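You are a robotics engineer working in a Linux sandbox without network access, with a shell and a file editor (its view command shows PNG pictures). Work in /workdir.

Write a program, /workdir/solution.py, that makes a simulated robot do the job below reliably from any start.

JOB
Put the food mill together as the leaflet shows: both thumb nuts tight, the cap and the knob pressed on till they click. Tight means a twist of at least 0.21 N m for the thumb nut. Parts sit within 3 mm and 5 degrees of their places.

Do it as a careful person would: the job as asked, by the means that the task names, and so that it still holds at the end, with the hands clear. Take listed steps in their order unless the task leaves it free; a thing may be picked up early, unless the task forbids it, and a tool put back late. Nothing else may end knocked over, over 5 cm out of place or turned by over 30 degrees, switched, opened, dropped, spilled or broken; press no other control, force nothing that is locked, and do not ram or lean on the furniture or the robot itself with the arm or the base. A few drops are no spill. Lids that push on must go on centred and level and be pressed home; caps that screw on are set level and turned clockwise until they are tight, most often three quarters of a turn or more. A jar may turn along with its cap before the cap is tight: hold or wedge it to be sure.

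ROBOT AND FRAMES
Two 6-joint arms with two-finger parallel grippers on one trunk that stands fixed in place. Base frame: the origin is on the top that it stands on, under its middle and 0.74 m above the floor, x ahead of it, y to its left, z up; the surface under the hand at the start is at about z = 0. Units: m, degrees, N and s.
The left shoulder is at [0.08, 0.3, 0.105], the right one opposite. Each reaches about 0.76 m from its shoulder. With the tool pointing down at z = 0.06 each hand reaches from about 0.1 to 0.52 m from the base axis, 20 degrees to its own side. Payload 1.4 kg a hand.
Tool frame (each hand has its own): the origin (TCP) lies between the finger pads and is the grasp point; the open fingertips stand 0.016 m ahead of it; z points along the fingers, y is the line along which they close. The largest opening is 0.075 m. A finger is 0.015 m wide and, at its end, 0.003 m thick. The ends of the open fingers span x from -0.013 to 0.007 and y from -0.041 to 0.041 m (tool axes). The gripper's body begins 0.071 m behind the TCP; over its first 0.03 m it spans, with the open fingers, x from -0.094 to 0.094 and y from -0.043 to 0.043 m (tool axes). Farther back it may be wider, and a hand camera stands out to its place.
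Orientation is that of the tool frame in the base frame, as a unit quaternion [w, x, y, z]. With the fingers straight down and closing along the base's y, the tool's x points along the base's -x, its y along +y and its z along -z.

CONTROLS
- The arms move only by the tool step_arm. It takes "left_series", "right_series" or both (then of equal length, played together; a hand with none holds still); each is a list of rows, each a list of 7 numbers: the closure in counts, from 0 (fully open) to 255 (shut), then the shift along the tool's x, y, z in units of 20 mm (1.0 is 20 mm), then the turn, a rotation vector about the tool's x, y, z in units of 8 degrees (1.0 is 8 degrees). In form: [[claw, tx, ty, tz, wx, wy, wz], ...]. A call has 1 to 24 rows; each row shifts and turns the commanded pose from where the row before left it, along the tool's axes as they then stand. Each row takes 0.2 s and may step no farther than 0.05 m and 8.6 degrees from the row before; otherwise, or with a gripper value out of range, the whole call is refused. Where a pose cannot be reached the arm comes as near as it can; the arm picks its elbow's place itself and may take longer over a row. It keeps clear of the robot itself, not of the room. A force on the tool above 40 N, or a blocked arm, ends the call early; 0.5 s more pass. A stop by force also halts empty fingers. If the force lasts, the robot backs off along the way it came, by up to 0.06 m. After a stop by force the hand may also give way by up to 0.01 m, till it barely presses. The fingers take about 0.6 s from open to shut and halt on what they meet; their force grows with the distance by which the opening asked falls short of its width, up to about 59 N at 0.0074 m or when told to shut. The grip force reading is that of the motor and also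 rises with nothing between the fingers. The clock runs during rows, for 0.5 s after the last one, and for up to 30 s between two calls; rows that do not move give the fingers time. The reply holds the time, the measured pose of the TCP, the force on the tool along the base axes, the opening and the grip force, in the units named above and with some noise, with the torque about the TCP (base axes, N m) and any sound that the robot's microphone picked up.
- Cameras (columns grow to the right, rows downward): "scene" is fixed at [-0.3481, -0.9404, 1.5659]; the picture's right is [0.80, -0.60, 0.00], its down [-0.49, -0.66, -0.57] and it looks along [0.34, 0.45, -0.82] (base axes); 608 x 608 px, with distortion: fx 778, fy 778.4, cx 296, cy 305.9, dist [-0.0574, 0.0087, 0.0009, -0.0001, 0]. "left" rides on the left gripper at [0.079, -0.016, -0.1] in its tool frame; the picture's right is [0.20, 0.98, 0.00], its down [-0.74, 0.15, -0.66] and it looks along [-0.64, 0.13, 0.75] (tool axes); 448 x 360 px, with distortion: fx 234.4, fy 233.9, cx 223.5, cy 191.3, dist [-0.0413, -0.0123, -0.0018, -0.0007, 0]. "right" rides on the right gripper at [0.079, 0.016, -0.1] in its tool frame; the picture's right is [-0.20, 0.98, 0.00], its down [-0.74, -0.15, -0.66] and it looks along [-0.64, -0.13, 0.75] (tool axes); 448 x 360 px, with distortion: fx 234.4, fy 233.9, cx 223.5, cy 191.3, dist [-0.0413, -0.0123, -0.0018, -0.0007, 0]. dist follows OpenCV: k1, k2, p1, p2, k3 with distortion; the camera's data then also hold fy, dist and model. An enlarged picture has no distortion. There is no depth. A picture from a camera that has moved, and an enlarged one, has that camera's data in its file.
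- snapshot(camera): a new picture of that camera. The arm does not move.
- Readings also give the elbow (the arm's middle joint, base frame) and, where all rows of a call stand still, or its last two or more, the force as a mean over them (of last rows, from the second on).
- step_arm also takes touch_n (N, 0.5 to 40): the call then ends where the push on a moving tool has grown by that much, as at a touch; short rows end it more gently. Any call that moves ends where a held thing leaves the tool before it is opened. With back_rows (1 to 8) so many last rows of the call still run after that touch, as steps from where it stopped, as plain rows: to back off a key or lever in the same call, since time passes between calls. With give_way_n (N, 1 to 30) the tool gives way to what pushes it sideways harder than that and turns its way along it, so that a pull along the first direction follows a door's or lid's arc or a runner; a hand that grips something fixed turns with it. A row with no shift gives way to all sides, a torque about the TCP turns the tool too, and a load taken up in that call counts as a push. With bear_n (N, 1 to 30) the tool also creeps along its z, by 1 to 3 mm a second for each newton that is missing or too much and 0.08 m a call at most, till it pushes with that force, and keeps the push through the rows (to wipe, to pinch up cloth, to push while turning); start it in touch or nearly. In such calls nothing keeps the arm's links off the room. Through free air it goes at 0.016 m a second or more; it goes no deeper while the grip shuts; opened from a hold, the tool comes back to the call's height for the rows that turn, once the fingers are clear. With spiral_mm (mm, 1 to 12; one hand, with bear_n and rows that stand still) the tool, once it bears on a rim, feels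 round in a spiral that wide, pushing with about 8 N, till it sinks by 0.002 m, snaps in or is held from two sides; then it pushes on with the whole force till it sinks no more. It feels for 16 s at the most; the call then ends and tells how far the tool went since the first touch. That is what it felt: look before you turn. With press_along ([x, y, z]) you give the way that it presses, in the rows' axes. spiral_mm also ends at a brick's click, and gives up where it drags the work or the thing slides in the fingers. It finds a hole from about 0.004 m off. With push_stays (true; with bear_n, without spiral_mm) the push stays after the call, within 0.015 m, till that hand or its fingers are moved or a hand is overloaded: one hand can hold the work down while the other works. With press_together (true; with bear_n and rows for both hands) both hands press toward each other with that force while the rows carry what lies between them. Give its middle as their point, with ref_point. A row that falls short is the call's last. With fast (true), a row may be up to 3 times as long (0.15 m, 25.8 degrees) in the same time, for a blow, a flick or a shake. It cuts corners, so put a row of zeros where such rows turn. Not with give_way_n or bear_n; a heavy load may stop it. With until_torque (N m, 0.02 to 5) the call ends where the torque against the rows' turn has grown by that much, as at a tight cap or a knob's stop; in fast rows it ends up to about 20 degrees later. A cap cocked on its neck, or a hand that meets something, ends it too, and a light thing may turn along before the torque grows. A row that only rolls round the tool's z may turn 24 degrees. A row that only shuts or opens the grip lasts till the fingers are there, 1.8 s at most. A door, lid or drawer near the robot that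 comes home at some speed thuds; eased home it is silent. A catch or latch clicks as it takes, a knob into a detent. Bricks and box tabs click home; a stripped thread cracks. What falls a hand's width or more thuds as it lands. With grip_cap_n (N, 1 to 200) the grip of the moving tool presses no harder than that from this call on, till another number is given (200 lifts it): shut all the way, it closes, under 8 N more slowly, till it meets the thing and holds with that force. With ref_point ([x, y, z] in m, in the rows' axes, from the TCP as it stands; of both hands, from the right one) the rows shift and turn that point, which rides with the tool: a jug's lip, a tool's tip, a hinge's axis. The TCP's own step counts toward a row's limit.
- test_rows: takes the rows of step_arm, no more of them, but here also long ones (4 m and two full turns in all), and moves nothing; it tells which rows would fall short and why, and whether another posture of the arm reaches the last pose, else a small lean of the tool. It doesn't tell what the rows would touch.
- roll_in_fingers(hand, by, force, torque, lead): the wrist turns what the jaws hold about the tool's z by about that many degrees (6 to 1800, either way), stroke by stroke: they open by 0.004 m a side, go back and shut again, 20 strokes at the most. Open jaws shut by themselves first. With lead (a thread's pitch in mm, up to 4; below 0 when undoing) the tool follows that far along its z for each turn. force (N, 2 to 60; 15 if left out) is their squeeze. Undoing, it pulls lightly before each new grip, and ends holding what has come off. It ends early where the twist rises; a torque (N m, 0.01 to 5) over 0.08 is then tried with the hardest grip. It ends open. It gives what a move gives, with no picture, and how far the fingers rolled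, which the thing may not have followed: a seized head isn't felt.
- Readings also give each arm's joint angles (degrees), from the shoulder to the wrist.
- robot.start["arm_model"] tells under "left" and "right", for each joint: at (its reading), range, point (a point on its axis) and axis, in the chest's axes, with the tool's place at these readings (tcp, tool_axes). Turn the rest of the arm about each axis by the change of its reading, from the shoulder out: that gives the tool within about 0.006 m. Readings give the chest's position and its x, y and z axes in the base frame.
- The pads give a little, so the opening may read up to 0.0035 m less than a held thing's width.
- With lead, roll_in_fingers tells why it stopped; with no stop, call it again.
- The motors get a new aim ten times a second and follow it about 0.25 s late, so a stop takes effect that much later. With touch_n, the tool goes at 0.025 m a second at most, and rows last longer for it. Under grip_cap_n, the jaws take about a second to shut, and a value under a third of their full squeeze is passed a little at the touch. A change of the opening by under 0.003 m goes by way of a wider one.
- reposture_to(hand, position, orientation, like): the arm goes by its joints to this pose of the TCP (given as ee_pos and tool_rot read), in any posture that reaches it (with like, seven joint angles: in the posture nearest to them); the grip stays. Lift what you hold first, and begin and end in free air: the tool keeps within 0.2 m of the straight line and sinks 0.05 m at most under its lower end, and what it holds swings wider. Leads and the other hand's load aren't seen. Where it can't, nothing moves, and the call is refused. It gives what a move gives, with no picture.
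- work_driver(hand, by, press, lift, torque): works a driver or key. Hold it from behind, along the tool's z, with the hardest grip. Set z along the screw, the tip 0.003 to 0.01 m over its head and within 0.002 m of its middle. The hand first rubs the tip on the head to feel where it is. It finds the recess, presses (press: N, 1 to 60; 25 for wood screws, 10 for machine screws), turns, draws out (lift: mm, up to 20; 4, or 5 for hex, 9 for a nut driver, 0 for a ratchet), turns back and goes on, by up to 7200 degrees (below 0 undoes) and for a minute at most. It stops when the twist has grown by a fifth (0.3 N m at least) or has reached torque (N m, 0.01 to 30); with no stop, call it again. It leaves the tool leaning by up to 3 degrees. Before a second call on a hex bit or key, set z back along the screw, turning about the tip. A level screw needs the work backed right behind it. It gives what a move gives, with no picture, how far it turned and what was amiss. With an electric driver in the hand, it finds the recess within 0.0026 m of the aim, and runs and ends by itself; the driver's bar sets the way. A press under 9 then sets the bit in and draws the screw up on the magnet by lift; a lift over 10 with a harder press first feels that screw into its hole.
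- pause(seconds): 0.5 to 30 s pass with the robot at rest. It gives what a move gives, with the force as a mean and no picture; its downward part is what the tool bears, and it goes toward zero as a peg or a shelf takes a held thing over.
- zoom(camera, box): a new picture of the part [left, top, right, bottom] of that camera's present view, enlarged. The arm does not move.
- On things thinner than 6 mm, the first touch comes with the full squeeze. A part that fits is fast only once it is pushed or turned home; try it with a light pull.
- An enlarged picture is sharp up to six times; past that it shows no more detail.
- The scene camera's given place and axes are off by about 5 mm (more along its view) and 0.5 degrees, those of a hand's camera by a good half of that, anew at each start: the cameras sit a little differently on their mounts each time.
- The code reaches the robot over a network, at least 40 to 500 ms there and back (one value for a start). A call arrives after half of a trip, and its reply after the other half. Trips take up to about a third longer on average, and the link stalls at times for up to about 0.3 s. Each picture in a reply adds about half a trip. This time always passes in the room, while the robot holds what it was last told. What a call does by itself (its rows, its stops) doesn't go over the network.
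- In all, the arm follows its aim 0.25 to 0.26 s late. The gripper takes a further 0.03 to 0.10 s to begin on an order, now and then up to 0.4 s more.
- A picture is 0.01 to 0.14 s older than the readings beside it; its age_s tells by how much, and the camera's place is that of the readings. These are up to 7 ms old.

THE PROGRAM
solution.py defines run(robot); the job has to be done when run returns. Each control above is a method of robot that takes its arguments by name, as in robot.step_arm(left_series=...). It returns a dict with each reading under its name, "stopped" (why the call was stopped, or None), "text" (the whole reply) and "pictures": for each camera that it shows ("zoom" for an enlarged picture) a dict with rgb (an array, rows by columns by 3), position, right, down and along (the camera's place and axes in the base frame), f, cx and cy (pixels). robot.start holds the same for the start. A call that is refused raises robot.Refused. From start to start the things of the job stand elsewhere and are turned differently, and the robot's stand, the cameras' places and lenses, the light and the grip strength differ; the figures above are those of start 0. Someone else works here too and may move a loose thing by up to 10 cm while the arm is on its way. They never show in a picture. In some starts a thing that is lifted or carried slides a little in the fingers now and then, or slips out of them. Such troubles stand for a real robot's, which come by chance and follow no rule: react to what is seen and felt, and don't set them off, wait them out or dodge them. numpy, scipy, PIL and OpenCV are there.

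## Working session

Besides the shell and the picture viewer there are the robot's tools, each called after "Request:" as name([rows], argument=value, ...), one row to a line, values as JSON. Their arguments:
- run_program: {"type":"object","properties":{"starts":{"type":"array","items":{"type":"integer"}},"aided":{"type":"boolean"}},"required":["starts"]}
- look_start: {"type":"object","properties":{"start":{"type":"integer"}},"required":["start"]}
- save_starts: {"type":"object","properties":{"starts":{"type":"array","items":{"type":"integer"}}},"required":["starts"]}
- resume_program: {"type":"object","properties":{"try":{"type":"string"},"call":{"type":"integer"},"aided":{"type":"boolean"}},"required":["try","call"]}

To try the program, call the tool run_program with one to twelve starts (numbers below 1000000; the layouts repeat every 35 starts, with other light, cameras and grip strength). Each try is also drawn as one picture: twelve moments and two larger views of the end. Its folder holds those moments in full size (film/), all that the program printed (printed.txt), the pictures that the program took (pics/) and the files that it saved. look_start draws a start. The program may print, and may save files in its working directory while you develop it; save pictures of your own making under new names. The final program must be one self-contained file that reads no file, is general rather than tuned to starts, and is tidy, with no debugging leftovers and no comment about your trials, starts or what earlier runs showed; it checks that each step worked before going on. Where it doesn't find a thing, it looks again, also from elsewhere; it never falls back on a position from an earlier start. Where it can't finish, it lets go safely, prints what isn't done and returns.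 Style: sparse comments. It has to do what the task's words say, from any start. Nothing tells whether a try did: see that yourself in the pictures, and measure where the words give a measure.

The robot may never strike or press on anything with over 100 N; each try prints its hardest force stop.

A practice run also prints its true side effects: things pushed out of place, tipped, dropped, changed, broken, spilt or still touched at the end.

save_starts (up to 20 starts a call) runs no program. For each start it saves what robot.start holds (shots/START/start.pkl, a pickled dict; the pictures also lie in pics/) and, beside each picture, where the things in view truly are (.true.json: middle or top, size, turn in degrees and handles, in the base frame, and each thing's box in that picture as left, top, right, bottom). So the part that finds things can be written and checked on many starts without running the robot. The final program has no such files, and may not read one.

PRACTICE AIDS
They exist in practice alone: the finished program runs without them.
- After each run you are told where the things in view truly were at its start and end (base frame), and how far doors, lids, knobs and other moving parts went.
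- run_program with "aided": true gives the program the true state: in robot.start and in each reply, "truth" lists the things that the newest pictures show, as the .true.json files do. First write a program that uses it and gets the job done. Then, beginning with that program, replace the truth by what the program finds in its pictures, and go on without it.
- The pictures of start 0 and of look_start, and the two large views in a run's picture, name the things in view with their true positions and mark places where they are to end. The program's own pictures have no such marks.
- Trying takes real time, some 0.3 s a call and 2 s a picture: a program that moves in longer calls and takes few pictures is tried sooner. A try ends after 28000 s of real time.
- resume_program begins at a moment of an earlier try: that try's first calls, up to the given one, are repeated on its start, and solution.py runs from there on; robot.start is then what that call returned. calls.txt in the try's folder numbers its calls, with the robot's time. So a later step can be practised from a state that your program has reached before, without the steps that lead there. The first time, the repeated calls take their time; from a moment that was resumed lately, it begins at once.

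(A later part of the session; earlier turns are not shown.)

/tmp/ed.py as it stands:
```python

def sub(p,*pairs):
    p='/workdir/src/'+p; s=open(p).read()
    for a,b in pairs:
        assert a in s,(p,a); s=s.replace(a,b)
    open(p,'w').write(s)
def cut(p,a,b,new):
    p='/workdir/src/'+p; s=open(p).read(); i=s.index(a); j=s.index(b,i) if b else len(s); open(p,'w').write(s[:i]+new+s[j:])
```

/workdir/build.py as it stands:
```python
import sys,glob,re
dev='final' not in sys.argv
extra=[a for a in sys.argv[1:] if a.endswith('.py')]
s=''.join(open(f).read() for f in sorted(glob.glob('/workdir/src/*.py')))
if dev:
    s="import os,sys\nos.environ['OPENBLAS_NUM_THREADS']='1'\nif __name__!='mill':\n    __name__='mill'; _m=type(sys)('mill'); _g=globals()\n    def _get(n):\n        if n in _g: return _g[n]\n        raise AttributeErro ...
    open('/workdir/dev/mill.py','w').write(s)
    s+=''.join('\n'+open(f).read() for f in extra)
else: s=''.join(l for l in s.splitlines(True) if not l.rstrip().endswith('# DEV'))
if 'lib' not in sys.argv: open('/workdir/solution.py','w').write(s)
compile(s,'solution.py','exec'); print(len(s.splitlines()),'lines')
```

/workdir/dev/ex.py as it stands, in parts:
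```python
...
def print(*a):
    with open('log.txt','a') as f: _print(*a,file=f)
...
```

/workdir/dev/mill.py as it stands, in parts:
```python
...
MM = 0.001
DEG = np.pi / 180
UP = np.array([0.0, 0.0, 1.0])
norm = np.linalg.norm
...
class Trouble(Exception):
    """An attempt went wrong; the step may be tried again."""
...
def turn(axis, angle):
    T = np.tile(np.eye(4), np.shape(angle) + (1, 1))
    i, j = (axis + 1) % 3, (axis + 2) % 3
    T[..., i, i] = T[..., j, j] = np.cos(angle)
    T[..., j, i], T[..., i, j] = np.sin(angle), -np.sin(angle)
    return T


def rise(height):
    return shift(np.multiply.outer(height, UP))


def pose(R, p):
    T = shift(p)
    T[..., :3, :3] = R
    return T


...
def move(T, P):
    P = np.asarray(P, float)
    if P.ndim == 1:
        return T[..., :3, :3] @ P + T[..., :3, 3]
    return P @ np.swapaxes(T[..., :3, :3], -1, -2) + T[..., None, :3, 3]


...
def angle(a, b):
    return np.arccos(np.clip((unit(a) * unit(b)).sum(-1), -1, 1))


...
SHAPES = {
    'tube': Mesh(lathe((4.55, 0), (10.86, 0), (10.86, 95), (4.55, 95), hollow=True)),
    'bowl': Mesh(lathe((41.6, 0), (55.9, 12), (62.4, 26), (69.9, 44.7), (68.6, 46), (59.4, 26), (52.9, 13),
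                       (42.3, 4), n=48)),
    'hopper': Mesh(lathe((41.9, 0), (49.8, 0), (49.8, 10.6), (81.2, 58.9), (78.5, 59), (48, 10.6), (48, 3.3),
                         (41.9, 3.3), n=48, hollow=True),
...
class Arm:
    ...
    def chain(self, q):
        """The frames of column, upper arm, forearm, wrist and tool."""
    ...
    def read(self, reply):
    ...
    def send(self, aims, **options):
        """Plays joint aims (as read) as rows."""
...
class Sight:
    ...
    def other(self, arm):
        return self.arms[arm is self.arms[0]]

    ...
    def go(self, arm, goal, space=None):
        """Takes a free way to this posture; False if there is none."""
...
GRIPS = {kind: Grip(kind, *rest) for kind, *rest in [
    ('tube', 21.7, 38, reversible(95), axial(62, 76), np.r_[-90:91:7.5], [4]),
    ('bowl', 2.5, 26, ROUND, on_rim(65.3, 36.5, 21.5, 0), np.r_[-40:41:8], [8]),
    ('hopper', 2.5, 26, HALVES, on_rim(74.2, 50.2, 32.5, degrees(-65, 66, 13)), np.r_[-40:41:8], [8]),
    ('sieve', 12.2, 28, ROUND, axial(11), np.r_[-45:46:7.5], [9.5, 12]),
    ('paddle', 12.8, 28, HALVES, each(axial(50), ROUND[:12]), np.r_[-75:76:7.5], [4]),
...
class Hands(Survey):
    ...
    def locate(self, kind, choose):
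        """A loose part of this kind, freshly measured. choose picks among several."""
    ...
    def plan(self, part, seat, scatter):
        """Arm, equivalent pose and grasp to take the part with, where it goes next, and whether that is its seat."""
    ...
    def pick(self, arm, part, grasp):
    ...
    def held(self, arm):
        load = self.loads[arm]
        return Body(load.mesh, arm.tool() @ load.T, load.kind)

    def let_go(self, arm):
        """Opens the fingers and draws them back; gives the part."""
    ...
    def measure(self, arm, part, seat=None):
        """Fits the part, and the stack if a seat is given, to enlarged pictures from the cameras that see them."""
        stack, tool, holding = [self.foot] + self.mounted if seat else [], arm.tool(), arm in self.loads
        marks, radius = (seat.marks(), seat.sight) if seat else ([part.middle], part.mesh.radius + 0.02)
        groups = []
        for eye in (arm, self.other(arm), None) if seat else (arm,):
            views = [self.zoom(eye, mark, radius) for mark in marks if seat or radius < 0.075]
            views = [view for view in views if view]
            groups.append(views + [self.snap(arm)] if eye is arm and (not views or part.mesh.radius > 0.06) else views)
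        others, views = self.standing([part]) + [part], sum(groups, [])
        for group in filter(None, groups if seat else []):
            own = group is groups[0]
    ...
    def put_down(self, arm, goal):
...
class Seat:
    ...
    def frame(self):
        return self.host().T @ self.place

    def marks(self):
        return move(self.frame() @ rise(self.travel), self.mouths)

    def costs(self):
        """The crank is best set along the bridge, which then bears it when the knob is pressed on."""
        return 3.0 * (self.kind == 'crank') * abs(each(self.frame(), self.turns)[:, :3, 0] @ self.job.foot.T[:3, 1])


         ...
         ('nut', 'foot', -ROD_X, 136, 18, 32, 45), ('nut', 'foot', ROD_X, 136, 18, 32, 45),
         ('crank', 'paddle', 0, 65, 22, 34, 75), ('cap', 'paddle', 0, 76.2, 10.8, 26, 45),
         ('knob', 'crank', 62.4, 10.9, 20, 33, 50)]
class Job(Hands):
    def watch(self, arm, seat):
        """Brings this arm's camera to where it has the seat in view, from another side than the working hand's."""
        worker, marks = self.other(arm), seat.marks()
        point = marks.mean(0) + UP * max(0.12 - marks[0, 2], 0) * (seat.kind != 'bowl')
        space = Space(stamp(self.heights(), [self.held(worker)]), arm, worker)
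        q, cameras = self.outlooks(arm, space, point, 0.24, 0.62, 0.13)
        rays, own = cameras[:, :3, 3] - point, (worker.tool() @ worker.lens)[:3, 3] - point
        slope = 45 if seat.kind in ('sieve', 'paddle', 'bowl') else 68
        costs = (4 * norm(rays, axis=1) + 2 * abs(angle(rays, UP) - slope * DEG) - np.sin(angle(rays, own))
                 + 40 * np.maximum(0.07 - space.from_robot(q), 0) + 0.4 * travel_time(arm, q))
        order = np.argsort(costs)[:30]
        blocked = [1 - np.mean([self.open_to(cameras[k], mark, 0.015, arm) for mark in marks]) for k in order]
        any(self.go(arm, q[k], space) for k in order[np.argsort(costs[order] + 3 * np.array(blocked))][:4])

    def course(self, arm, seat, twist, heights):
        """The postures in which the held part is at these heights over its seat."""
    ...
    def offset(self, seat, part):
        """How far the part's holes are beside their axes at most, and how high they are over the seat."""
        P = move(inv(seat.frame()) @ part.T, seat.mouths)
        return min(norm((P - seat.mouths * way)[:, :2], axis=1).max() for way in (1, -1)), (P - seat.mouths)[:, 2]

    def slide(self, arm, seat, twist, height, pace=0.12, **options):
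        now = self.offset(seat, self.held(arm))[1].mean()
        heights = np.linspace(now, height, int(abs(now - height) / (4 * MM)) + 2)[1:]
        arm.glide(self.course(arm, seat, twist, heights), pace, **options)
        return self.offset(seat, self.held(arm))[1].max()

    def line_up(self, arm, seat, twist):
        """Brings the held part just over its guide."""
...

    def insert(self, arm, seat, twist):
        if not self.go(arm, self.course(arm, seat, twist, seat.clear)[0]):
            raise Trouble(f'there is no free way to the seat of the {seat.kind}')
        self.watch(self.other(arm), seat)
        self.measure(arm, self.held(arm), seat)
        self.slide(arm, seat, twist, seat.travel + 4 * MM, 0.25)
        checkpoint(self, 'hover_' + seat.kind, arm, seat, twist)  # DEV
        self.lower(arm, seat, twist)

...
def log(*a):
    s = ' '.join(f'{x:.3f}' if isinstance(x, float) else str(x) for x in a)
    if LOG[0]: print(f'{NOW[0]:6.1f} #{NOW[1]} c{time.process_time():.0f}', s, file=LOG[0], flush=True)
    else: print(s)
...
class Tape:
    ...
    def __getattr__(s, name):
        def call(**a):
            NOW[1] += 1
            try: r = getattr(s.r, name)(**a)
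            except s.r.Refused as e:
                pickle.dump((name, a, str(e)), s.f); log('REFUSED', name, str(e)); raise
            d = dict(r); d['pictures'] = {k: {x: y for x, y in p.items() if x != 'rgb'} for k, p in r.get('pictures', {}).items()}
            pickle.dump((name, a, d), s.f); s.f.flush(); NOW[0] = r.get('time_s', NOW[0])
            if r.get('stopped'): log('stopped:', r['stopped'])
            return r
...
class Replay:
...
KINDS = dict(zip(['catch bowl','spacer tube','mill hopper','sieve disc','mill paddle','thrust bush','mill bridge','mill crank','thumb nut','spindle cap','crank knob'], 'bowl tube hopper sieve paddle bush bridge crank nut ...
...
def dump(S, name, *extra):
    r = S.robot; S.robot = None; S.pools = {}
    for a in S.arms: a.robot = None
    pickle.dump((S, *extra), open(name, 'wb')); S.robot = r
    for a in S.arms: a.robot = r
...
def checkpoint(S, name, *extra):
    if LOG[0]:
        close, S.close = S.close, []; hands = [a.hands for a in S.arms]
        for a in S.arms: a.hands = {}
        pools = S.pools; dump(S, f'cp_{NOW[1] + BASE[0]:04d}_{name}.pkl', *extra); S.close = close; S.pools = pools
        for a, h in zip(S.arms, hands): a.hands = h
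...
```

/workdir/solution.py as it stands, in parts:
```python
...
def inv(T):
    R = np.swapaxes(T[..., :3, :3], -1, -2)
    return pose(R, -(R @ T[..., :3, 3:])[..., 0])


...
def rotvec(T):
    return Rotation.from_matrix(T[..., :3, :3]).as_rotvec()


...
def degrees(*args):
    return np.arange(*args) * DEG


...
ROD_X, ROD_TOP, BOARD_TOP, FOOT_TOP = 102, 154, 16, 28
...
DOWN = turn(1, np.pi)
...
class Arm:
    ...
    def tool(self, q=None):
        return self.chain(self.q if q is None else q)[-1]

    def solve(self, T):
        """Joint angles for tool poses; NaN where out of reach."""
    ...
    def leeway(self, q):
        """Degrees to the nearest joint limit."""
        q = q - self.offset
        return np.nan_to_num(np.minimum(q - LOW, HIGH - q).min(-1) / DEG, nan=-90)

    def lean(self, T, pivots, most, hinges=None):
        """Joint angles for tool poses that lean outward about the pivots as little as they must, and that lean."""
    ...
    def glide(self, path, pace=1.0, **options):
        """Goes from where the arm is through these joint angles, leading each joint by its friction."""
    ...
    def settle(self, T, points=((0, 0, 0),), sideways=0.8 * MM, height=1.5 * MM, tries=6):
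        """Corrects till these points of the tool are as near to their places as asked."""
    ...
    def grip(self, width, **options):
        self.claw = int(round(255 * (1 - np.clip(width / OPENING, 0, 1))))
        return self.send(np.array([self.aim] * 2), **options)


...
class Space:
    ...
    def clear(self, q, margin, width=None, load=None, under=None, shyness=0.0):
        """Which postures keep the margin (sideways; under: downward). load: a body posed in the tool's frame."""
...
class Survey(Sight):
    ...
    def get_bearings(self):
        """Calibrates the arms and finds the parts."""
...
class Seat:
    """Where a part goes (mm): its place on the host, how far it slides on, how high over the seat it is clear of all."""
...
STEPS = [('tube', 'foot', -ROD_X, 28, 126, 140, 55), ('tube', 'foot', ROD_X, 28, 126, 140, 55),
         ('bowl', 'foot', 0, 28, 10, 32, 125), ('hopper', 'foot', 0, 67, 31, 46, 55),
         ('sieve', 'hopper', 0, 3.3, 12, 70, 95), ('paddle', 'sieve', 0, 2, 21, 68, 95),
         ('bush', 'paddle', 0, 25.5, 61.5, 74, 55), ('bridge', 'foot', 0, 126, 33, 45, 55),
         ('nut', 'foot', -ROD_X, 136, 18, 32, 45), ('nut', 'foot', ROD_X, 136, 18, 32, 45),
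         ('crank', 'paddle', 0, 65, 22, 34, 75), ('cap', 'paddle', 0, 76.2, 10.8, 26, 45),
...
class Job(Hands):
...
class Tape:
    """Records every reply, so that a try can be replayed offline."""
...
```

```bash
cd /workdir && cat > /tmp/e1.py <<'EOF'
exec(open('/tmp/ed.py').read())
sub('85_hands.py',
 ("marks, radius = (seat.marks(), seat.sight) if seat","marks, radius = (seat.marks(part.T), seat.sight) if seat"),
)
cut('90_job.py',"    def marks(self):","    def costs(self):",'''    def marks(self, T):
        """Where to look at the part in this pose."""
        return move(T, self.mouths + (len(self.mouths) == 1) * SHAPES[self.kind].middle / 2)

''')
sub('90_job.py',("worker, marks = self.other(arm), seat.marks()","worker, marks = self.other(arm), seat.marks(seat.frame() @ rise(seat.travel))"),
 ("('crank', 'paddle', 0, 65, 22, 34, 75)","('crank', 'paddle', 0, 65, 11.2, 34, 75)"))
cut('90_job.py',"    def insert(self, arm, seat, twist):",None,'''    def hover(self, arm, seat, twist):
        if not self.go(arm, self.course(arm, seat, twist, seat.clear)[0]):
            raise Trouble(f'there is no free way to the seat of the {seat.kind}')
        self.watch(self.other(arm), seat)
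        self.measure(arm, self.held(arm), seat)
        self.slide(arm, seat, twist, seat.travel + 3.5 * MM, 0.25)
        checkpoint(self, 'hover_' + seat.kind, arm, seat, twist)  # DEV

    def bear(self, arm, force, rows, **options):
        """Presses straight down."""
        reply = arm.send(np.array([arm.aim] * rows), bear_n=force, press_along=(-UP @ arm.chain(arm.aim)[-1][:3, :3]).tolist(), **options)
        log('bear', force, arm.force, reply['text'][-300:])  # DEV
        return reply

    def enter(self, arm, seat, twist, depth):
        """Gets the held part onto its guide; gives its height over the seat."""
        for attempt in range(5):
            self.line_up(arm, seat, twist)
            height = self.slide(arm, seat, twist, seat.travel - depth, 0.08)
            log('entered', (height - seat.travel) / MM, self.offset(seat, self.held(arm))[0] / MM, arm.force)  # DEV
            if height > seat.travel - depth / 2 + MM:
                self.bear(arm, 8, 2, spiral_mm=4)
                height = self.offset(seat, self.held(arm))[1].max()
                log('spiralled', (height - seat.travel) / MM, self.offset(seat, self.held(arm))[0] / MM, arm.force)  # DEV
            if height < seat.travel - depth / 2 + MM:
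                return height
            self.slide(arm, seat, twist, seat.travel + 4 * MM, 0.2)
        raise Trouble(f'the {seat.kind} does not go on')

    def lower(self, arm, seat, twist):
        for attempt in range(3):
            height = self.enter(arm, seat, twist, 8 * MM)
            while True:
                goal = max(height - 0.045, -2 * MM)
                height = self.slide(arm, seat, twist, goal, 0.17)
                log('slid', goal / MM, height / MM, self.offset(seat, self.held(arm))[0] / MM, arm.force)  # DEV
                if height > goal + 4 * MM or goal < 0:
                    break
            if height > 3 * MM:
                self.measure(arm, self.held(arm), seat)
                height = self.offset(seat, self.held(arm))[1].max()
                log('blocked', height / MM)  # DEV
            if height < 3.5 * MM:
                return
            self.slide(arm, seat, twist, seat.travel + 4 * MM, 0.2)
        raise Trouble(f'the {seat.kind} does not go all the way down')

    def press_on(self, arm, seat, twist):
        self.enter(arm, seat, twist, 6 * MM)
        for force in (8, 14, 20, 26, 30):
            reply = self.bear(arm, force, 20)
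            log('pressed', self.offset(seat, self.held(arm)))  # DEV
            if 'click' in reply['text']:
                break
        self.slide(arm, seat, twist, 0.0)

    def seated(self, arm, seat, part):
        fit = self.measure(arm, part, seat)
        beside, heights = self.offset(seat, part)
        tilt = angle(part.T[:3, 2], self.foot.T[:3, 2])
        log('seated?', seat.kind, float(fit), beside / MM, heights / MM, float(tilt / DEG))  # DEV
        return fit > 0.4 and beside < 5 * MM and abs(heights).max() < 3 * MM and tilt < 4.5 * DEG

    def mount(self, seat):
        for attempt in range(8):
            part = self.locate(seat.kind, lambda b: norm(b.middle - seat.frame()[:3, 3]))
            arm, part.T, grasp, goal, final = self.plan(part, seat, attempt / 2)
            try:
                self.pick(arm, part, grasp)
            except Trouble as trouble:
                log('TROUBLE', trouble)  # DEV
                if self.loads:
                    raise
                continue
            if not final:
                self.put_down(arm, goal)
                continue
            self.hover(arm, seat, goal)
            {'nut': self.screw_on, 'cap': self.press_on, 'knob': self.press_on}.get(seat.kind, self.lower)(arm, seat, goal)
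            part = self.let_go(arm)
            if not self.seated(arm, seat, part):
                log('NOT SEATED')  # DEV
            if len(GRIPS[part.kind].turns) > 4:
                part.T = part.T @ turn(2, np.arctan2(*(self.foot.T[:3, 0] @ part.T[:3, 1::-1])))
            self.mounted.append(part)
            return
''')
EOF
python3 /tmp/e1.py
cat >> dev/hooks.py <<'EOF'
TRUTH = {}
def note_truth(r):
    seen = {}
    for t in r.get('truth') or []:
        seen.setdefault(KINDS.get(t['name'], t['name']), []).append(t)
    TRUTH.update(seen)
def true(kind):
    return ' ; '.join(f"{kind} {np.array(t['centre'])*1000} yaw {t.get('yaw')} tilt {t.get('tilt')} z {t.get('foot_top_z')}" for t in TRUTH.get(kind, []))
def start_number(): return int(os.getcwd().split('start')[-1].split('_')[0])
EOF
python3 - <<'EOF'
import re
p='/workdir/dev/hooks.py'; s=open(p).read()
s=s.replace("            try: r = getattr(s.r, name)(**a)","            t0 = time.time()\n            try: r = getattr(s.r, name)(**a)")
s=s.replace("            pickle.dump((name, a, d), s.f); s.f.flush();","            d['wall'] = time.time() - t0; note_truth(r)\n            pickle.dump((name, a, d), s.f); s.f.flush();")
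open(p,'w').write(s)
EOF
python3 - <<'EOF'
import sys; sys.path.insert(0,'/workdir/dev')
from mill import *
R=Replay('012_start4')
for k in (130,131,135):
    n,a,d=R.calls[k]; print(n,list(d.keys())); print(d['text'][:1500]); 
print(R.calls[131][2]['truth'])
EOF
```

```text
step_arm ['stopped', 'text', 'time_s', 'left_ee_pos', 'left_tool_rot', 'left_ft_force', 'left_moment', 'left_gripper_width', 'left_grasp_force', 'left_joint angles', 'left_elbow', 'right_ee_pos', 'right_tool_rot', 'right_ft_force', 'right_moment', 'right_gripper_width', 'right_grasp_force', 'right_joint angles', 'right_elbow', "right joints allow a turn about the tool's z of", 'chest position', 'chest axes', 'truth', 'pictures']
time_s: 288.6
left_ee_pos: [0.2201, 0.0653, 0.295]
left_tool_rot: [0.262, 0.434, 0.783, -0.361]
left_ft_force: [-0.6, 1.0, -0.1]
left_moment: [0.04, 0.03, 0.09]
left_gripper_width: 0.0751
left_grasp_force: 0.1
left_joint angles: [37.0, -18.1, 0.0, 92.0, 63.5, 54.9, -7.0]
left_elbow: [0.0118, 0.3358, 0.3552]
right_ee_pos: [0.2555, -0.1578, 0.2103]
right_tool_rot: [0.188, -0.243, 0.95, 0.054]
right_ft_force: [1.4, 1.5, 0.9]
right_moment: [-0.03, 0.05, 0.04]
right_gripper_width: 0.0207
right_grasp_force: 60.2
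right_joint angles: [36.3, -14.4, 0.0, 97.7, 74.3, 92.2, 7.1]
right_elbow: [0.0242, -0.3238, 0.3636]
right joints allow a turn about the tool's z of: [120.0, -130.0]
chest position: [-0.0, -0.0, 0.1051]
chest axes: [[1.0, 0.0, 0.0], [0.0, 1.0, 0.0], [0.0, 0.0, 1.0]]
step_arm ['stopped', 'text', 'time_s', 'left_ee_pos', 'left_tool_rot', 'left_ft_force', 'left_moment', 'left_gripper_width', 'left_grasp_force', 'left_joint angles', 'left_elbow', 'right_ee_pos', 'right_tool_rot', 'right_ft_force', 'right_moment', 'right_gripper_width', 'right_grasp_force', 'right_joint angles', 'right_elbow', "right joints allow a turn about the tool's z of", 'chest position', 'chest axes', 'truth', 'pictures']
time_s: 292.2
left_ee_pos: [0.2202, 0.0652, 0.2952]
left_tool_rot: [0.262, 0.435, 0.782, -0.361]
left_ft_force: [-1.3, 0.6, -1.9]
left_moment: [0.07, -0.02, 0.05]
left_gripper_width: 0.0751
left_grasp_force: 0.2
left_joint angles: [37.0, -18.1, 0.0, 92.0, 63.5, 54.9, -7.0]
left_elbow: [0.0118, 0.3358, 0.3552]
right_ee_pos: [0.2557, -0.1585, 0.1801]
right_tool_rot: [0.189, -0.241, 0.95, 0.055]
right_ft_force: [1.0, 1.8, 2.5]
right_moment: [-0.02, 0.05, 0.01]
right_gripper_width: 0.0207
right_grasp_force: 60.2
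right_joint angles: [36.0, -16.6, 0.0, 106.5, 67.5, 92.2, 7.2]
right_elbow: [0.017, -0.333, 0.3561]
right joints allow a turn about the tool's z of: [120.0, -130.0]
chest position: [-0.0, -0.0, 0.1051]
chest axes: [[1.0, 0.0, 0.0], [0.0, 1.0, 0.0], [0.0, 0.0, 1.0]]
step_arm ['stopped', 'text', 'time_s', 'left_ee_pos', 'left_tool_rot', 'left_ft_force', 'left_mean force', 'left_moment', 'left_gripper_width', 'left_grasp_force', 'left_joint angles', 'left_elbow', 'right_ee_pos', 'right_tool_rot', 'right_ft_force', 'right_mean force', 'right_moment', 'right_gripper_width', 'right_grasp_force', 'right_joint angles', 'right_elbow', "right joints allow a turn about the tool's z of", 'chest position', 'chest axes', 'truth', 'pictures']
time_s: 303.7
left_ee_pos: [0.2202, 0.0651, 0.2957]
left_tool_rot: [0.263, 0.435, 0.782, -0.361]
left_ft_force: [-0.5, -0.2, -0.9]
left_mean force: [-0.59, 0.53, -0.73]
left_moment: [0.0, 0.03, 0.05]
left_gripper_width: 0.0751
left_grasp_force: 0.0
left_joint angles: [37.0, -18.1, 0.0, 91.9, 63.5, 54.9, -7.1]
left_elbow: [0.0132, 0.3358, 0.3569]
right_ee_pos: [0.2546, -0.1573, 0.0929]
right_tool_rot: [0.19, -0.242, 0.95, 0.054]
right_ft_force: [-0.5, -0.4, 1.0]
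right_mean force: [0.26, -0.02, 1.47]
right_moment: [-0.03, 0.03, 0.0]
right_gripper_width: 0.0379
right_grasp_force: 0.1
right_joint angles: [36.6, -18.1, 0.0, 127.4, 48.0, 92.5, 7.4]
right_elbow: [0.0106, -0.3379, 0.3553]
right joints allow a turn about the tool's z of: [120.0, -130.0]
chest position: [-0.0, -0.0, 0.1051]
chest axes: [[1.0, 0.0, 0.0], [0.0, 1.0, 0.0], [0.0, 0.0, 1.0]]
[{'name': 'catch bowl', 'centre': [0.392, -0.507, 0.039], 'size': [0.14, 0.14, 0.046], 'yaw': -90.0, 'tilt': 0, 'foot_top_z': [0.016, 0.062]}, {'name': 'spacer tube', 'centre': [0.256, -0.16, 0.162], 'size': [0.022, 0.021, 0.095], 'yaw': -30.0, 'tilt': 0, 'foot_top_z': [0.115, 0.21]}, {'name': 'spacer tube', 'centre': [0.207, -0.447, 0.064], 'size': [0.022, 0.021, 0.095], 'yaw': -90.0, 'tilt': 0, 'foot_top_z': [0.016, 0.111]}, {'name': 'mill hopper', 'centre': [0.38, 0.023, 0.046], 'size': [0.234, 0.164, 0.059], 'yaw': -90.0, 'tilt': 0, 'foot_top_z': [0.016, 0.075]}, {'name': 'sieve disc', 'centre': [0.232, -0.057, 0.028], 'size': [0.094, 0.094, 0.023], 'yaw': -90.0, 'tilt': 0, 'foot_top_z': [0.016, 0.039]}, {'name': 'mill paddle', 'centre': [0.185, 0.11, 0.059], 'size': [0.086, 0.086, 0.087], 'yaw': 6.0, 'tilt': 0, 'foot_top_z': [0.016, 0.103]}, {'name': 'thrust bush', 'centre': [0.252, -0.517, 0.03], 'size': [0.024, 0.023, 0.027], 'yaw': 168.0, 'tilt': 0, 'foot_top_z': [0.016, 0.043]}, {'name': 'mill bridge', 'centre': [0.412, -0.262, 0.031], 'size': [0.234, 0.028, 0.01], 'yaw': -90.0, 'tilt': 0, 'foot_top_z': [0.026, 0.036]}, {'name': 'mill crank', 'centre': [0.393, -0.637, 0.042], 'size': [0.085, 0.024, 0.031], 'yaw': 0.0, 'tilt': 0, 'foot_top_z': [0.026, 0.057]}, {'name': 'thumb nut', 'centre': [0.41, -0.717, 0.009], 'size': [0.03, 0.03, 0.018], 'yaw': 124.0, 'tilt': 0, 'foot_top_z':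 [0.0, 0.018]}, {'name': 'thumb nut', 'centre': [0.153, -0.498, 0.012], 'size': [0.03, 0.03, 0.018], 'yaw': -19.0, 'tilt': 34, 'foot_top_z': [-0.006, 0.031]}, {'name': 'spindle cap', 'centre': [0.122, -0.626, 0.009], 'size': [0.022, 0.022, 0.017], 'yaw': -148.0, 'tilt': 180, 'foot_top_z': [0.0, 0.017]}, {'name': 'crank knob', 'centre': [0.217, -0.572, 0.037], 'size': [0.03, 0.03, 0.042], 'yaw': 55.0, 'tilt': 0, 'foot_top_z': [0.016, 0.058]}, {'name': 'mill foot', 'centre': [0.257, -0.262, 0.085], 'size': [0.25, 0.14, 0.137], 'yaw': -90.0, 'tilt': 0, 'foot_top_z': [0.016, 0.153]}, {'name': 'mill board', 'centre': [0.322, -0.262, 0.016], 'size': [0.82, 0.31, 0.032], 'yaw': -90.0, 'tilt': 0, 'foot_top_z': [0.0, 0.032]}, {'name': 'red napkin', 'centre': [0.353, 0.262, 0.035], 'corners': [[0.287, 0.242, 0.019], [0.355, 0.165, 0.036], [0.48, 0.263, 0.023], [0.335, 0.371, 0.014]], 'top_z': 0.076}]
```

```bash
cd /workdir && cat > dev/nutx.py <<'EOF'
def stroke_of(S, arm, space, T, grasp, most=None):
    yaws = degrees(360, -361, -7.5)
    tools = T @ turn(2, yaws) @ grasp
    q = arm.solve(tools)
    ok = (arm.leeway(q) > 1.2)
    ok[ok] = space.clear(q[ok], 2 * MM, 0.04, under=0)
    edges = np.flatnonzero(np.diff(np.r_[0, ok, 0])).reshape(-1, 2)
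    if not len(edges): return yaws[:0]
    a, b = max(edges, key=lambda e: e[1] - e[0])
    return yaws[a:b]
def nut_hover(S, arm, seat, twist):
    if seat.kind == 'nut':
        yaws = stroke_of(S, arm, S.space(arm), seat.frame() @ rise(seat.travel), inv(S.loads[arm].T))
        log('first stroke', len(yaws), yaws[:1] / DEG)
        if len(yaws): twist[:] = turn(2, yaws[0])
    Job.hover0(S, arm, seat, twist)
def screw_on(S, arm, seat, twist):
    twist = twist.copy()
    S.line_up(arm, seat, twist)
    for goal in np.arange(seat.travel - 3 * MM, -4 * MM, -3 * MM):
        h = S.slide(arm, seat, twist, goal, 0.08)
        log('nut down', goal / MM, h / MM, S.offset(seat, S.held(arm))[0] / MM, arm.force, true('nut'))
        if h > goal + 2.5 * MM: break
    S.measure(arm, S.held(arm), seat)
    checkpoint(S, 'nut_on', arm, seat, twist)
    yaw = rotvec(twist)[2]
    grasp = inv(S.loads[arm].T); tight = False
    for n in range(9):
        h = S.offset(seat, S.held(arm))[1].max()
        if n:
            space = S.space(arm)
            opts = [(stroke_of(S, arm, space, seat.frame() @ rise(h), g), g, p) for p in (0, 4, -4, 8, -8, 12, -12, 17, -17) for g in [rise(0.012) @ DOWN @ turn(1, p * DEG) @ rise(-0.008)]]
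            log('strokes', [(p, len(y)) for y, g, p in opts])
            yaws, grasp, p = max(opts, key=lambda o: min(len(o[0]), 25) - abs(o[2]) / 2); yaws = yaws[max(len(yaws) - 25, 0) // 2:][:25]
            arm.grip(0.044)
            T = seat.frame() @ rise(h); now = np.arctan2(*(inv(T) @ arm.tool() @ inv(grasp))[1::-1, 0])
            now += 2 * np.pi * np.round((yaws.mean() - now) / (2 * np.pi))
            q, _ = arm.lean(*(lambda t: (t, t[:, :3, 3]))(T @ turn(2, np.linspace(now, yaws[0], 12)) @ grasp), 20)
            arm.glide(q, 0.8); arm.settle(T @ turn(2, yaws[0]) @ grasp, tries=2)
            arm.grip(0, grip_cap_n=25); S.loads[arm].T = inv(grasp); yaw = yaws[0]
            log('regripped', arm.width / MM, arm.moment, true('nut'))
        for piece in range(8):
            h = S.offset(seat, S.held(arm))[1].max()
            ys = yaw - degrees(7.5, 31, 7.5)
            q = arm.solve(seat.frame() @ rise(h - 1.5 * MM) @ turn(2, ys) @ grasp)
            if not (arm.leeway(q) > 0.5).all() or (n and ys[-1] < yaws[-1] - 1e-6): break
            r = arm.glide(q, 0.5); yaw = ys[-1]
            lag = rotvec(inv(seat.frame() @ turn(2, yaw)) @ S.held(arm).T)[2] / DEG
            log('turned', float(yaw / DEG), 'lag', float(lag), 'h', float(S.offset(seat, S.held(arm))[1].max() / MM), arm.force, arm.moment, arm.width / MM, true('nut'), true('mill foot')[:60], [l for l in r['text'].splitlines() if 'sound' in l or 'heard' in l])
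            if abs(arm.moment[2]) > 0.3: tight = True; break
        if tight: break
    S.measure(arm, S.held(arm), seat)
    arm.grip(0, grip_cap_n=200)
Job.hover0 = Job.hover; Job.hover = nut_hover; Job.screw_on = screw_on
EOF
cat > dev/run_b.py <<'EOF'
def run(robot):
    robot = Tape(robot)
    n = start_number()
    low = [('sieve', 'foot', 0, 28, 12, 70, 95)]
    steps = {4: STEPS, 1: STEPS, 2: [STEPS[8], STEPS[2]], 5: STEPS[:2] + STEPS[7:9], 6: low + STEPS[5:7] + STEPS[10:], 19: low + STEPS[5:6] + STEPS[10:], 3: [STEPS[9]] + low + STEPS[5:7]}[n]
    if n == 5: steps[2] = ('bridge', 'foot', 0, 123, 31, 45, 55); steps[3] = ('nut', 'foot', -ROD_X, 133, 21, 35, 45)
    try:
        S = Job(robot); S.get_bearings()
        log('parts', *[f'{b.kind}{b.middle}' for b in S.parts])
        for k, step in enumerate(steps):
            checkpoint(S, f'step{k}'); log('=== step', k, step[0]); S.mount(Seat(S, *step)); log('TRUE', true(step[0]), true('mill foot'))
        checkpoint(S, f'step{k+1}')
    except Exception:
        import traceback; log(traceback.format_exc()); print('FAILED')
EOF
python3 build.py dev/nutx.py dev/run_b.py && python3 -m pyflakes solution.py 2>/dev/null | head; free -m
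```

```text
2101 lines
               total        used        free      shared  buff/cache   available
Mem:            3984         355        3575          13         274        3629
Swap:              0           0           0
```

Request:
run_program(starts=[4,1,2,5,6,19,3], aided=true)

```text
start 4: the program ran to its end; ended at 567 s after 271 calls; force stops 0; side effects: mill hopper is still touched; picture: runs/013_start4/film.png
truly, at the start (base frame, m): catch bowl middle [0.392, -0.507, 0.039], turned -90.0 degrees; spacer tube middle [0.272, -0.447, 0.064], turned -90.0 degrees; spacer tube middle [0.207, -0.447, 0.064], turned -90.0 degrees; mill hopper middle [0.38, 0.023, 0.046], turned -90.0 degrees; sieve disc middle [0.232, -0.057, 0.028], turned -90.0 degrees; mill paddle middle [0.185, 0.11, 0.059], turned 6.0 degrees; thrust bush middle [0.252, -0.517, 0.03], turned 168.0 degrees; mill bridge middle [0.412, -0.262, 0.031], turned -90.0 degrees; mill crank middle [0.393, -0.637, 0.042], turned 0.0 degrees; thumb nut middle [0.41, -0.717, 0.009], turned 124.0 degrees; thumb nut middle [0.153, -0.498, 0.012], turned -19.0 degrees; spindle cap middle [0.122, -0.626, 0.009], turned -148.0 degrees; crank knob middle [0.217, -0.572, 0.037], turned 55.0 degrees; blue tea towel middle [0.407, 0.294, 0.019]; red napkin middle [0.353, 0.262, 0.035]; linen basket middle [0.427, 0.273, 0.033], turned 0.0 degrees
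truly, at the end (base frame, m): catch bowl middle [0.257, -0.262, 0.051], turned 30.0 degrees; spacer tube middle [0.256, -0.16, 0.076], turned -18.0 degrees; spacer tube middle [0.257, -0.364, 0.076], turned -62.0 degrees; mill hopper middle [0.378, 0.022, 0.068], turned -89.0 degrees; sieve disc middle [0.232, -0.057, 0.028], turned -90.0 degrees; mill paddle middle [0.185, 0.11, 0.059], turned 6.0 degrees; thrust bush middle [0.252, -0.517, 0.03], turned 168.0 degrees; mill bridge middle [0.412, -0.262, 0.031], turned -90.0 degrees; mill crank middle [0.393, -0.637, 0.042], turned 0.0 degrees; thumb nut middle [0.41, -0.717, 0.009], turned 124.0 degrees; thumb nut middle [0.153, -0.498, 0.012], turned -19.0 degrees; spindle cap middle [0.122, -0.626, 0.009], turned -148.0 degrees; crank knob middle [0.217, -0.572, 0.037], turned 55.0 degrees; mill foot middle [0.257, -0.262, 0.085], turned -90.0 degrees; mill board middle [0.322, -0.262, 0.016], turned -90.0 degrees; red napkin middle [0.353, 0.262, 0.035]
FAILED

start 1: the program ran to its end; ended at 1039 s after 647 calls; force stops 1, the hardest at 42 N; side effects: mill paddle is still touched; picture: runs/013_start1/film.png
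truly, at the start (base frame, m): catch bowl middle [0.392, -0.207, 0.039], turned -90.0 degrees; spacer tube middle [0.272, -0.147, 0.064], turned -90.0 degrees; spacer tube middle [0.207, -0.147, 0.064], turned -90.0 degrees; mill hopper middle [0.38, 0.323, 0.046], turned -90.0 degrees; sieve disc middle [0.198, 0.261, 0.028], turned -98.0 degrees; mill paddle middle [0.136, 0.391, 0.045], turned 75.0 degrees; thrust bush middle [0.122, 0.02, 0.014], turned 127.0 degrees; mill bridge middle [0.412, 0.038, 0.031], turned -90.0 degrees; mill crank middle [0.393, -0.337, 0.042], turned 0.0 degrees; thumb nut middle [0.109, -0.119, 0.009], turned 24.0 degrees; thumb nut middle [0.416, -0.397, 0.009], turned 76.0 degrees; spindle cap middle [0.182, -0.364, 0.025], turned 103.0 degrees; yellow t-shirt middle [0.608, -0.29, 0.039]; shirt basket middle [0.599, -0.3, 0.033], turned -90.0 degrees; mill leaflet middle [0.597, 0.124, 0.133], turned -91.0 degrees; red napkin middle [0.353, 0.562, 0.035]
truly, at the end (base frame, m): catch bowl middle [0.258, 0.036, 0.059], turned -24.0 degrees; spacer tube middle [0.257, 0.14, 0.076], turned -50.0 degrees; spacer tube middle [0.254, -0.065, 0.076], turned -82.0 degrees; mill hopper middle [0.274, 0.019, 0.099], turned -90.0 degrees; sieve disc middle [0.273, 0.019, 0.084], turned -178.0 degrees; mill paddle middle [0.137, 0.372, 0.057], turned 52.0 degrees; thrust bush middle [0.122, 0.02, 0.014], turned 127.0 degrees; mill bridge middle [0.412, 0.038, 0.031], turned -90.0 degrees; mill crank middle [0.392, -0.337, 0.042], turned 0.0 degrees; thumb nut middle [0.416, -0.397, 0.009], turned 76.0 degrees; spindle cap middle [0.182, -0.364, 0.025], turned 103.0 degrees; red napkin middle [0.353, 0.562, 0.035]; blue tea towel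 middle [0.407, 0.594, 0.019]; linen basket middle [0.427, 0.573, 0.033], turned 0.0 degrees; mill foot middle [0.256, 0.038, 0.085], turned -91.0 degrees; mill board middle [0.322, 0.038, 0.016], turned -90.0 degrees
FAILED

start 2: the program ran to its end; ended at 539 s after 231 calls; force stops 0; side effects: none; picture: runs/013_start2/film.png
truly, at the start (base frame, m): catch bowl middle [0.392, -0.207, 0.039], turned -90.0 degrees; spacer tube middle [0.272, -0.147, 0.064], turned -90.0 degrees; spacer tube middle [0.207, -0.147, 0.064], turned -90.0 degrees; mill hopper middle [0.38, 0.323, 0.046], turned -90.0 degrees; sieve disc middle [0.195, 0.293, 0.028], turned 144.0 degrees; mill paddle middle [0.166, 0.473, 0.044], turned 171.0 degrees; thrust bush middle [0.124, -0.242, 0.014], turned 110.0 degrees; mill bridge middle [0.412, 0.038, 0.031], turned -90.0 degrees; mill crank middle [0.393, -0.337, 0.042], turned 0.0 degrees; thumb nut middle [0.474, -0.029, 0.025], turned -168.0 degrees; thumb nut middle [0.402, -0.109, 0.025], turned 2.0 degrees; spindle cap middle [0.23, -0.366, 0.025], turned -170.0 degrees; crank knob middle [0.108, -0.122, 0.021], turned -177.0 degrees; yellow t-shirt middle [0.608, -0.29, 0.039]; shirt basket middle [0.599, -0.3, 0.033], turned -90.0 degrees; red napkin middle [0.353, 0.562, 0.035]
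truly, at the end (base frame, m): catch bowl middle [0.392, -0.207, 0.039], turned -90.0 degrees; spacer tube middle [0.272, -0.147, 0.064], turned -90.0 degrees; spacer tube middle [0.207, -0.147, 0.064], turned -90.0 degrees; mill hopper middle [0.38, 0.323, 0.046], turned -90.0 degrees; sieve disc middle [0.195, 0.293, 0.028], turned 144.0 degrees; mill paddle middle [0.166, 0.473, 0.044], turned 170.0 degrees; thrust bush middle [0.124, -0.242, 0.014], turned 110.0 degrees; mill bridge middle [0.412, 0.038, 0.031], turned -90.0 degrees; mill crank middle [0.393, -0.337, 0.042], turned 0.0 degrees; thumb nut middle [0.249, 0.2, 0.025], turned -27.0 degrees; spindle cap middle [0.23, -0.366, 0.025], turned -170.0 degrees; crank knob middle [0.108, -0.122, 0.021], turned -177.0 degrees; mill foot middle [0.257, 0.038, 0.085], turned -90.0 degrees; mill board middle [0.322, 0.038, 0.016], turned -90.0 degrees; mill leaflet middle [0.607, 0.09, 0.133], turned -90.0 degrees
FAILED

start 5: the program ran to its end; ended at 489 s after 315 calls; force stops 0; side effects: mill bridge is still touched; picture: runs/013_start5/film.png
truly, at the start (base frame, m): catch bowl middle [0.392, -0.507, 0.039], turned -90.0 degrees; spacer tube middle [0.272, -0.447, 0.064], turned -90.0 degrees; spacer tube middle [0.207, -0.447, 0.064], turned -90.0 degrees; mill hopper middle [0.38, 0.023, 0.046], turned -90.0 degrees; sieve disc middle [0.144, 0.018, 0.022], turned 87.0 degrees; mill paddle middle [0.197, 0.179, 0.045], turned 157.0 degrees; thrust bush middle [0.138, -0.526, 0.011], turned 79.0 degrees; mill bridge middle [0.412, -0.262, 0.031], turned -90.0 degrees; mill crank middle [0.393, -0.637, 0.042], turned 0.0 degrees; thumb nut middle [0.362, -0.376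, 0.025], turned 135.0 degrees; thumb nut middle [0.154, -0.565, 0.012], turned 158.0 degrees; spindle cap middle [0.105, -0.505, 0.009], turned -91.0 degrees; crank knob middle [0.279, -0.542, 0.037], turned 119.0 degrees; red napkin middle [0.353, 0.262, 0.035]; blue tea towel middle [0.407, 0.294, 0.019]; linen basket middle [0.427, 0.273, 0.033], turned 0.0 degrees
truly, at the end (base frame, m): catch bowl middle [0.392, -0.507, 0.039], turned -90.0 degrees; spacer tube middle [0.257, -0.16, 0.076], turned -20.0 degrees; spacer tube middle [0.257, -0.365, 0.076], turned -64.0 degrees; mill hopper middle [0.38, 0.023, 0.046], turned -90.0 degrees; sieve disc middle [0.144, 0.018, 0.022], turned 87.0 degrees; mill paddle middle [0.197, 0.179, 0.045], turned 157.0 degrees; thrust bush middle [0.138, -0.526, 0.011], turned 79.0 degrees; mill bridge middle [0.258, -0.262, 0.16], turned -90.0 degrees; mill crank middle [0.393, -0.637, 0.042], turned 0.0 degrees; thumb nut middle [0.362, -0.376, 0.025], turned 135.0 degrees; thumb nut middle [0.154, -0.565, 0.012], turned 158.0 degrees; spindle cap middle [0.105, -0.505, 0.009], turned -91.0 degrees; crank knob middle [0.279, -0.542, 0.037], turned 119.0 degrees; mill foot middle [0.257, -0.262, 0.085], turned -90.0 degrees; mill board middle [0.322, -0.262, 0.016], turned -90.0 degrees; mill leaflet middle [0.602, -0.196, 0.133], turned -89.0 degrees
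FAILED

start 6: the program ran to its end; ended at 704 s after 387 calls; force stops 0; side effects: none; picture: runs/013_start6/film.png
truly, at the start (base frame, m): catch bowl middle [0.392, -0.507, 0.039], turned -90.0 degrees; spacer tube middle [0.272, -0.447, 0.064], turned -90.0 degrees; spacer tube middle [0.207, -0.447, 0.064], turned -90.0 degrees; mill hopper middle [0.38, 0.023, 0.046], turned -90.0 degrees; sieve disc middle [0.159, 0.14, 0.026], turned 98.0 degrees; mill paddle middle [0.116, -0.008, 0.043], turned 73.0 degrees; thrust bush middle [0.177, -0.647, 0.03], turned -173.0 degrees; mill bridge middle [0.412, -0.262, 0.031], turned -90.0 degrees; mill crank middle [0.393, -0.637, 0.042], turned 0.0 degrees; thumb nut middle [0.214, -0.545, 0.025], turned 41.0 degrees; thumb nut middle [0.148, -0.493, 0.009], turned -144.0 degrees; spindle cap middle [0.357, -0.695, 0.009], turned 114.0 degrees; crank knob middle [0.29, -0.712, 0.021], turned 45.0 degrees; red napkin middle [0.353, 0.262, 0.035]; blue tea towel middle [0.407, 0.294, 0.019]; linen basket middle [0.427, 0.273, 0.033], turned 0.0 degrees
truly, at the end (base frame, m): catch bowl middle [0.392, -0.507, 0.039], turned -90.0 degrees; spacer tube middle [0.272, -0.447, 0.064], turned -90.0 degrees; spacer tube middle [0.207, -0.447, 0.064], turned -90.0 degrees; mill hopper middle [0.38, 0.023, 0.046], turned -90.0 degrees; sieve disc middle [0.228, -0.323, 0.044], turned 90.0 degrees; mill paddle middle [0.227, -0.322, 0.08], turned -9.0 degrees; thrust bush middle [0.227, -0.322, 0.075], turned -92.0 degrees; mill bridge middle [0.412, -0.262, 0.031], turned -90.0 degrees; mill crank middle [0.23, -0.289, 0.112], turned 80.0 degrees; thumb nut middle [0.214, -0.545,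 0.025], turned 41.0 degrees; thumb nut middle [0.148, -0.493, 0.009], turned -144.0 degrees; spindle cap middle [0.225, -0.321, 0.124], turned -159.0 degrees; crank knob middle [-0.031, -0.141, 0.015], turned -7.0 degrees; mill foot middle [0.257, -0.262, 0.085], turned -90.0 degrees; mill board middle [0.322, -0.262, 0.016], turned -90.0 degrees; red napkin middle [0.353, 0.262, 0.035]

start 19: the program ran to its end; ended at 572 s after 346 calls; force stops 0; side effects: none; picture: runs/013_start19/film.png
truly, at the start (base frame, m): catch bowl middle [0.392, -0.507, 0.039], turned -90.0 degrees; spacer tube middle [0.272, -0.447, 0.064], turned -90.0 degrees; spacer tube middle [0.207, -0.447, 0.064], turned -90.0 degrees; mill hopper middle [0.38, 0.023, 0.046], turned -90.0 degrees; sieve disc middle [0.14, -0.027, 0.022], turned -166.0 degrees; mill paddle middle [0.136, 0.121, 0.051], turned 139.0 degrees; thrust bush middle [0.145, -0.536, 0.011], turned -102.0 degrees; mill bridge middle [0.412, -0.262, 0.031], turned -90.0 degrees; mill crank middle [0.393, -0.637, 0.042], turned 0.0 degrees; thumb nut middle [0.45, -0.702, 0.009], turned -136.0 degrees; thumb nut middle [0.257, -0.723, 0.009], turned 34.0 degrees; spindle cap middle [0.108, -0.526, 0.009], turned -165.0 degrees; crank knob middle [0.29, -0.649, 0.037], turned -26.0 degrees; blue tea towel middle [0.407, 0.294, 0.019]; red napkin middle [0.353, 0.262, 0.035]; linen basket middle [0.427, 0.273, 0.033], turned 0.0 degrees
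truly, at the end (base frame, m): catch bowl middle [0.392, -0.507, 0.039], turned -90.0 degrees; spacer tube middle [0.272, -0.447, 0.064], turned -90.0 degrees; spacer tube middle [0.207, -0.447, 0.064], turned -90.0 degrees; mill hopper middle [0.38, 0.023, 0.046], turned -90.0 degrees; sieve disc middle [0.256, -0.314, 0.046], turned 154.0 degrees; mill paddle middle [0.256, -0.31, 0.081], turned -176.0 degrees; thrust bush middle [0.145, -0.536, 0.011], turned -102.0 degrees; mill bridge middle [0.412, -0.262, 0.031], turned -90.0 degrees; mill crank middle [0.253, -0.275, 0.11], turned 93.0 degrees; thumb nut middle [0.45, -0.702, 0.009], turned -136.0 degrees; thumb nut middle [0.257, -0.723, 0.009], turned 34.0 degrees; spindle cap middle [0.256, -0.305, 0.125], turned -129.0 degrees; crank knob middle [0.249, -0.239, 0.117], turned 115.0 degrees; mill foot middle [0.257, -0.262, 0.085], turned -90.0 degrees; mill board middle [0.322, -0.262, 0.016], turned -90.0 degrees; red napkin middle [0.353, 0.262, 0.035]

start 3: the program ran to its end; ended at 253 s after 141 calls; force stops 0; side effects: mill nut is still touched; picture: runs/013_start3/film.png
truly, at the start (base frame, m): catch bowl middle [0.392, -0.507, 0.039], turned -90.0 degrees; spacer tube middle [0.272, -0.447, 0.064], turned -90.0 degrees; spacer tube middle [0.207, -0.447, 0.064], turned -90.0 degrees; mill hopper middle [0.38, 0.023, 0.046], turned -90.0 degrees; sieve disc middle [0.19, -0.065, 0.028], turned -16.0 degrees; mill paddle middle [0.127, 0.095, 0.045], turned 93.0 degrees; thrust bush middle [0.135, -0.536, 0.014], turned -92.0 degrees; mill bridge middle [0.412, -0.262, 0.031], turned -90.0 degrees; mill crank middle [0.393, -0.637, 0.042], turned 0.0 degrees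; thumb nut middle [0.178, -0.647, 0.025], turned 160.0 degrees; thumb nut middle [0.267, -0.636, 0.025], turned 82.0 degrees; spindle cap middle [0.244, -0.718, 0.009], turned 168.0 degrees; crank knob middle [0.369, -0.726, 0.021], turned 151.0 degrees; blue tea towel middle [0.407, 0.294, 0.019]; red napkin middle [0.353, 0.262, 0.035]; linen basket middle [0.427, 0.273, 0.033], turned 0.0 degrees
truly, at the end (base frame, m): catch bowl middle [0.392, -0.507, 0.039], turned -90.0 degrees; spacer tube middle [0.272, -0.447, 0.064], turned -90.0 degrees; spacer tube middle [0.207, -0.447, 0.064], turned -90.0 degrees; mill hopper middle [0.38, 0.023, 0.046], turned -90.0 degrees; sieve disc middle [0.19, -0.065, 0.028], turned -15.0 degrees; mill paddle middle [0.127, 0.095, 0.045], turned 93.0 degrees; thrust bush middle [0.135, -0.536, 0.014], turned -92.0 degrees; mill bridge middle [0.412, -0.262, 0.031], turned -90.0 degrees; mill crank middle [0.393, -0.637, 0.042], turned 0.0 degrees; thumb nut middle [0.178, -0.647, 0.025], turned 160.0 degrees; thumb nut middle [0.257, -0.363, 0.161], turned -165.0 degrees; spindle cap middle [0.244, -0.718, 0.009], turned 168.0 degrees; crank knob middle [0.369, -0.726, 0.021], turned 151.0 degrees; mill foot middle [0.257, -0.262, 0.085], turned -90.0 degrees; mill board middle [0.322, -0.262, 0.016], turned -90.0 degrees; mill leaflet middle [0.61, -0.134, 0.133], turned -87.0 degrees
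FAILED
```

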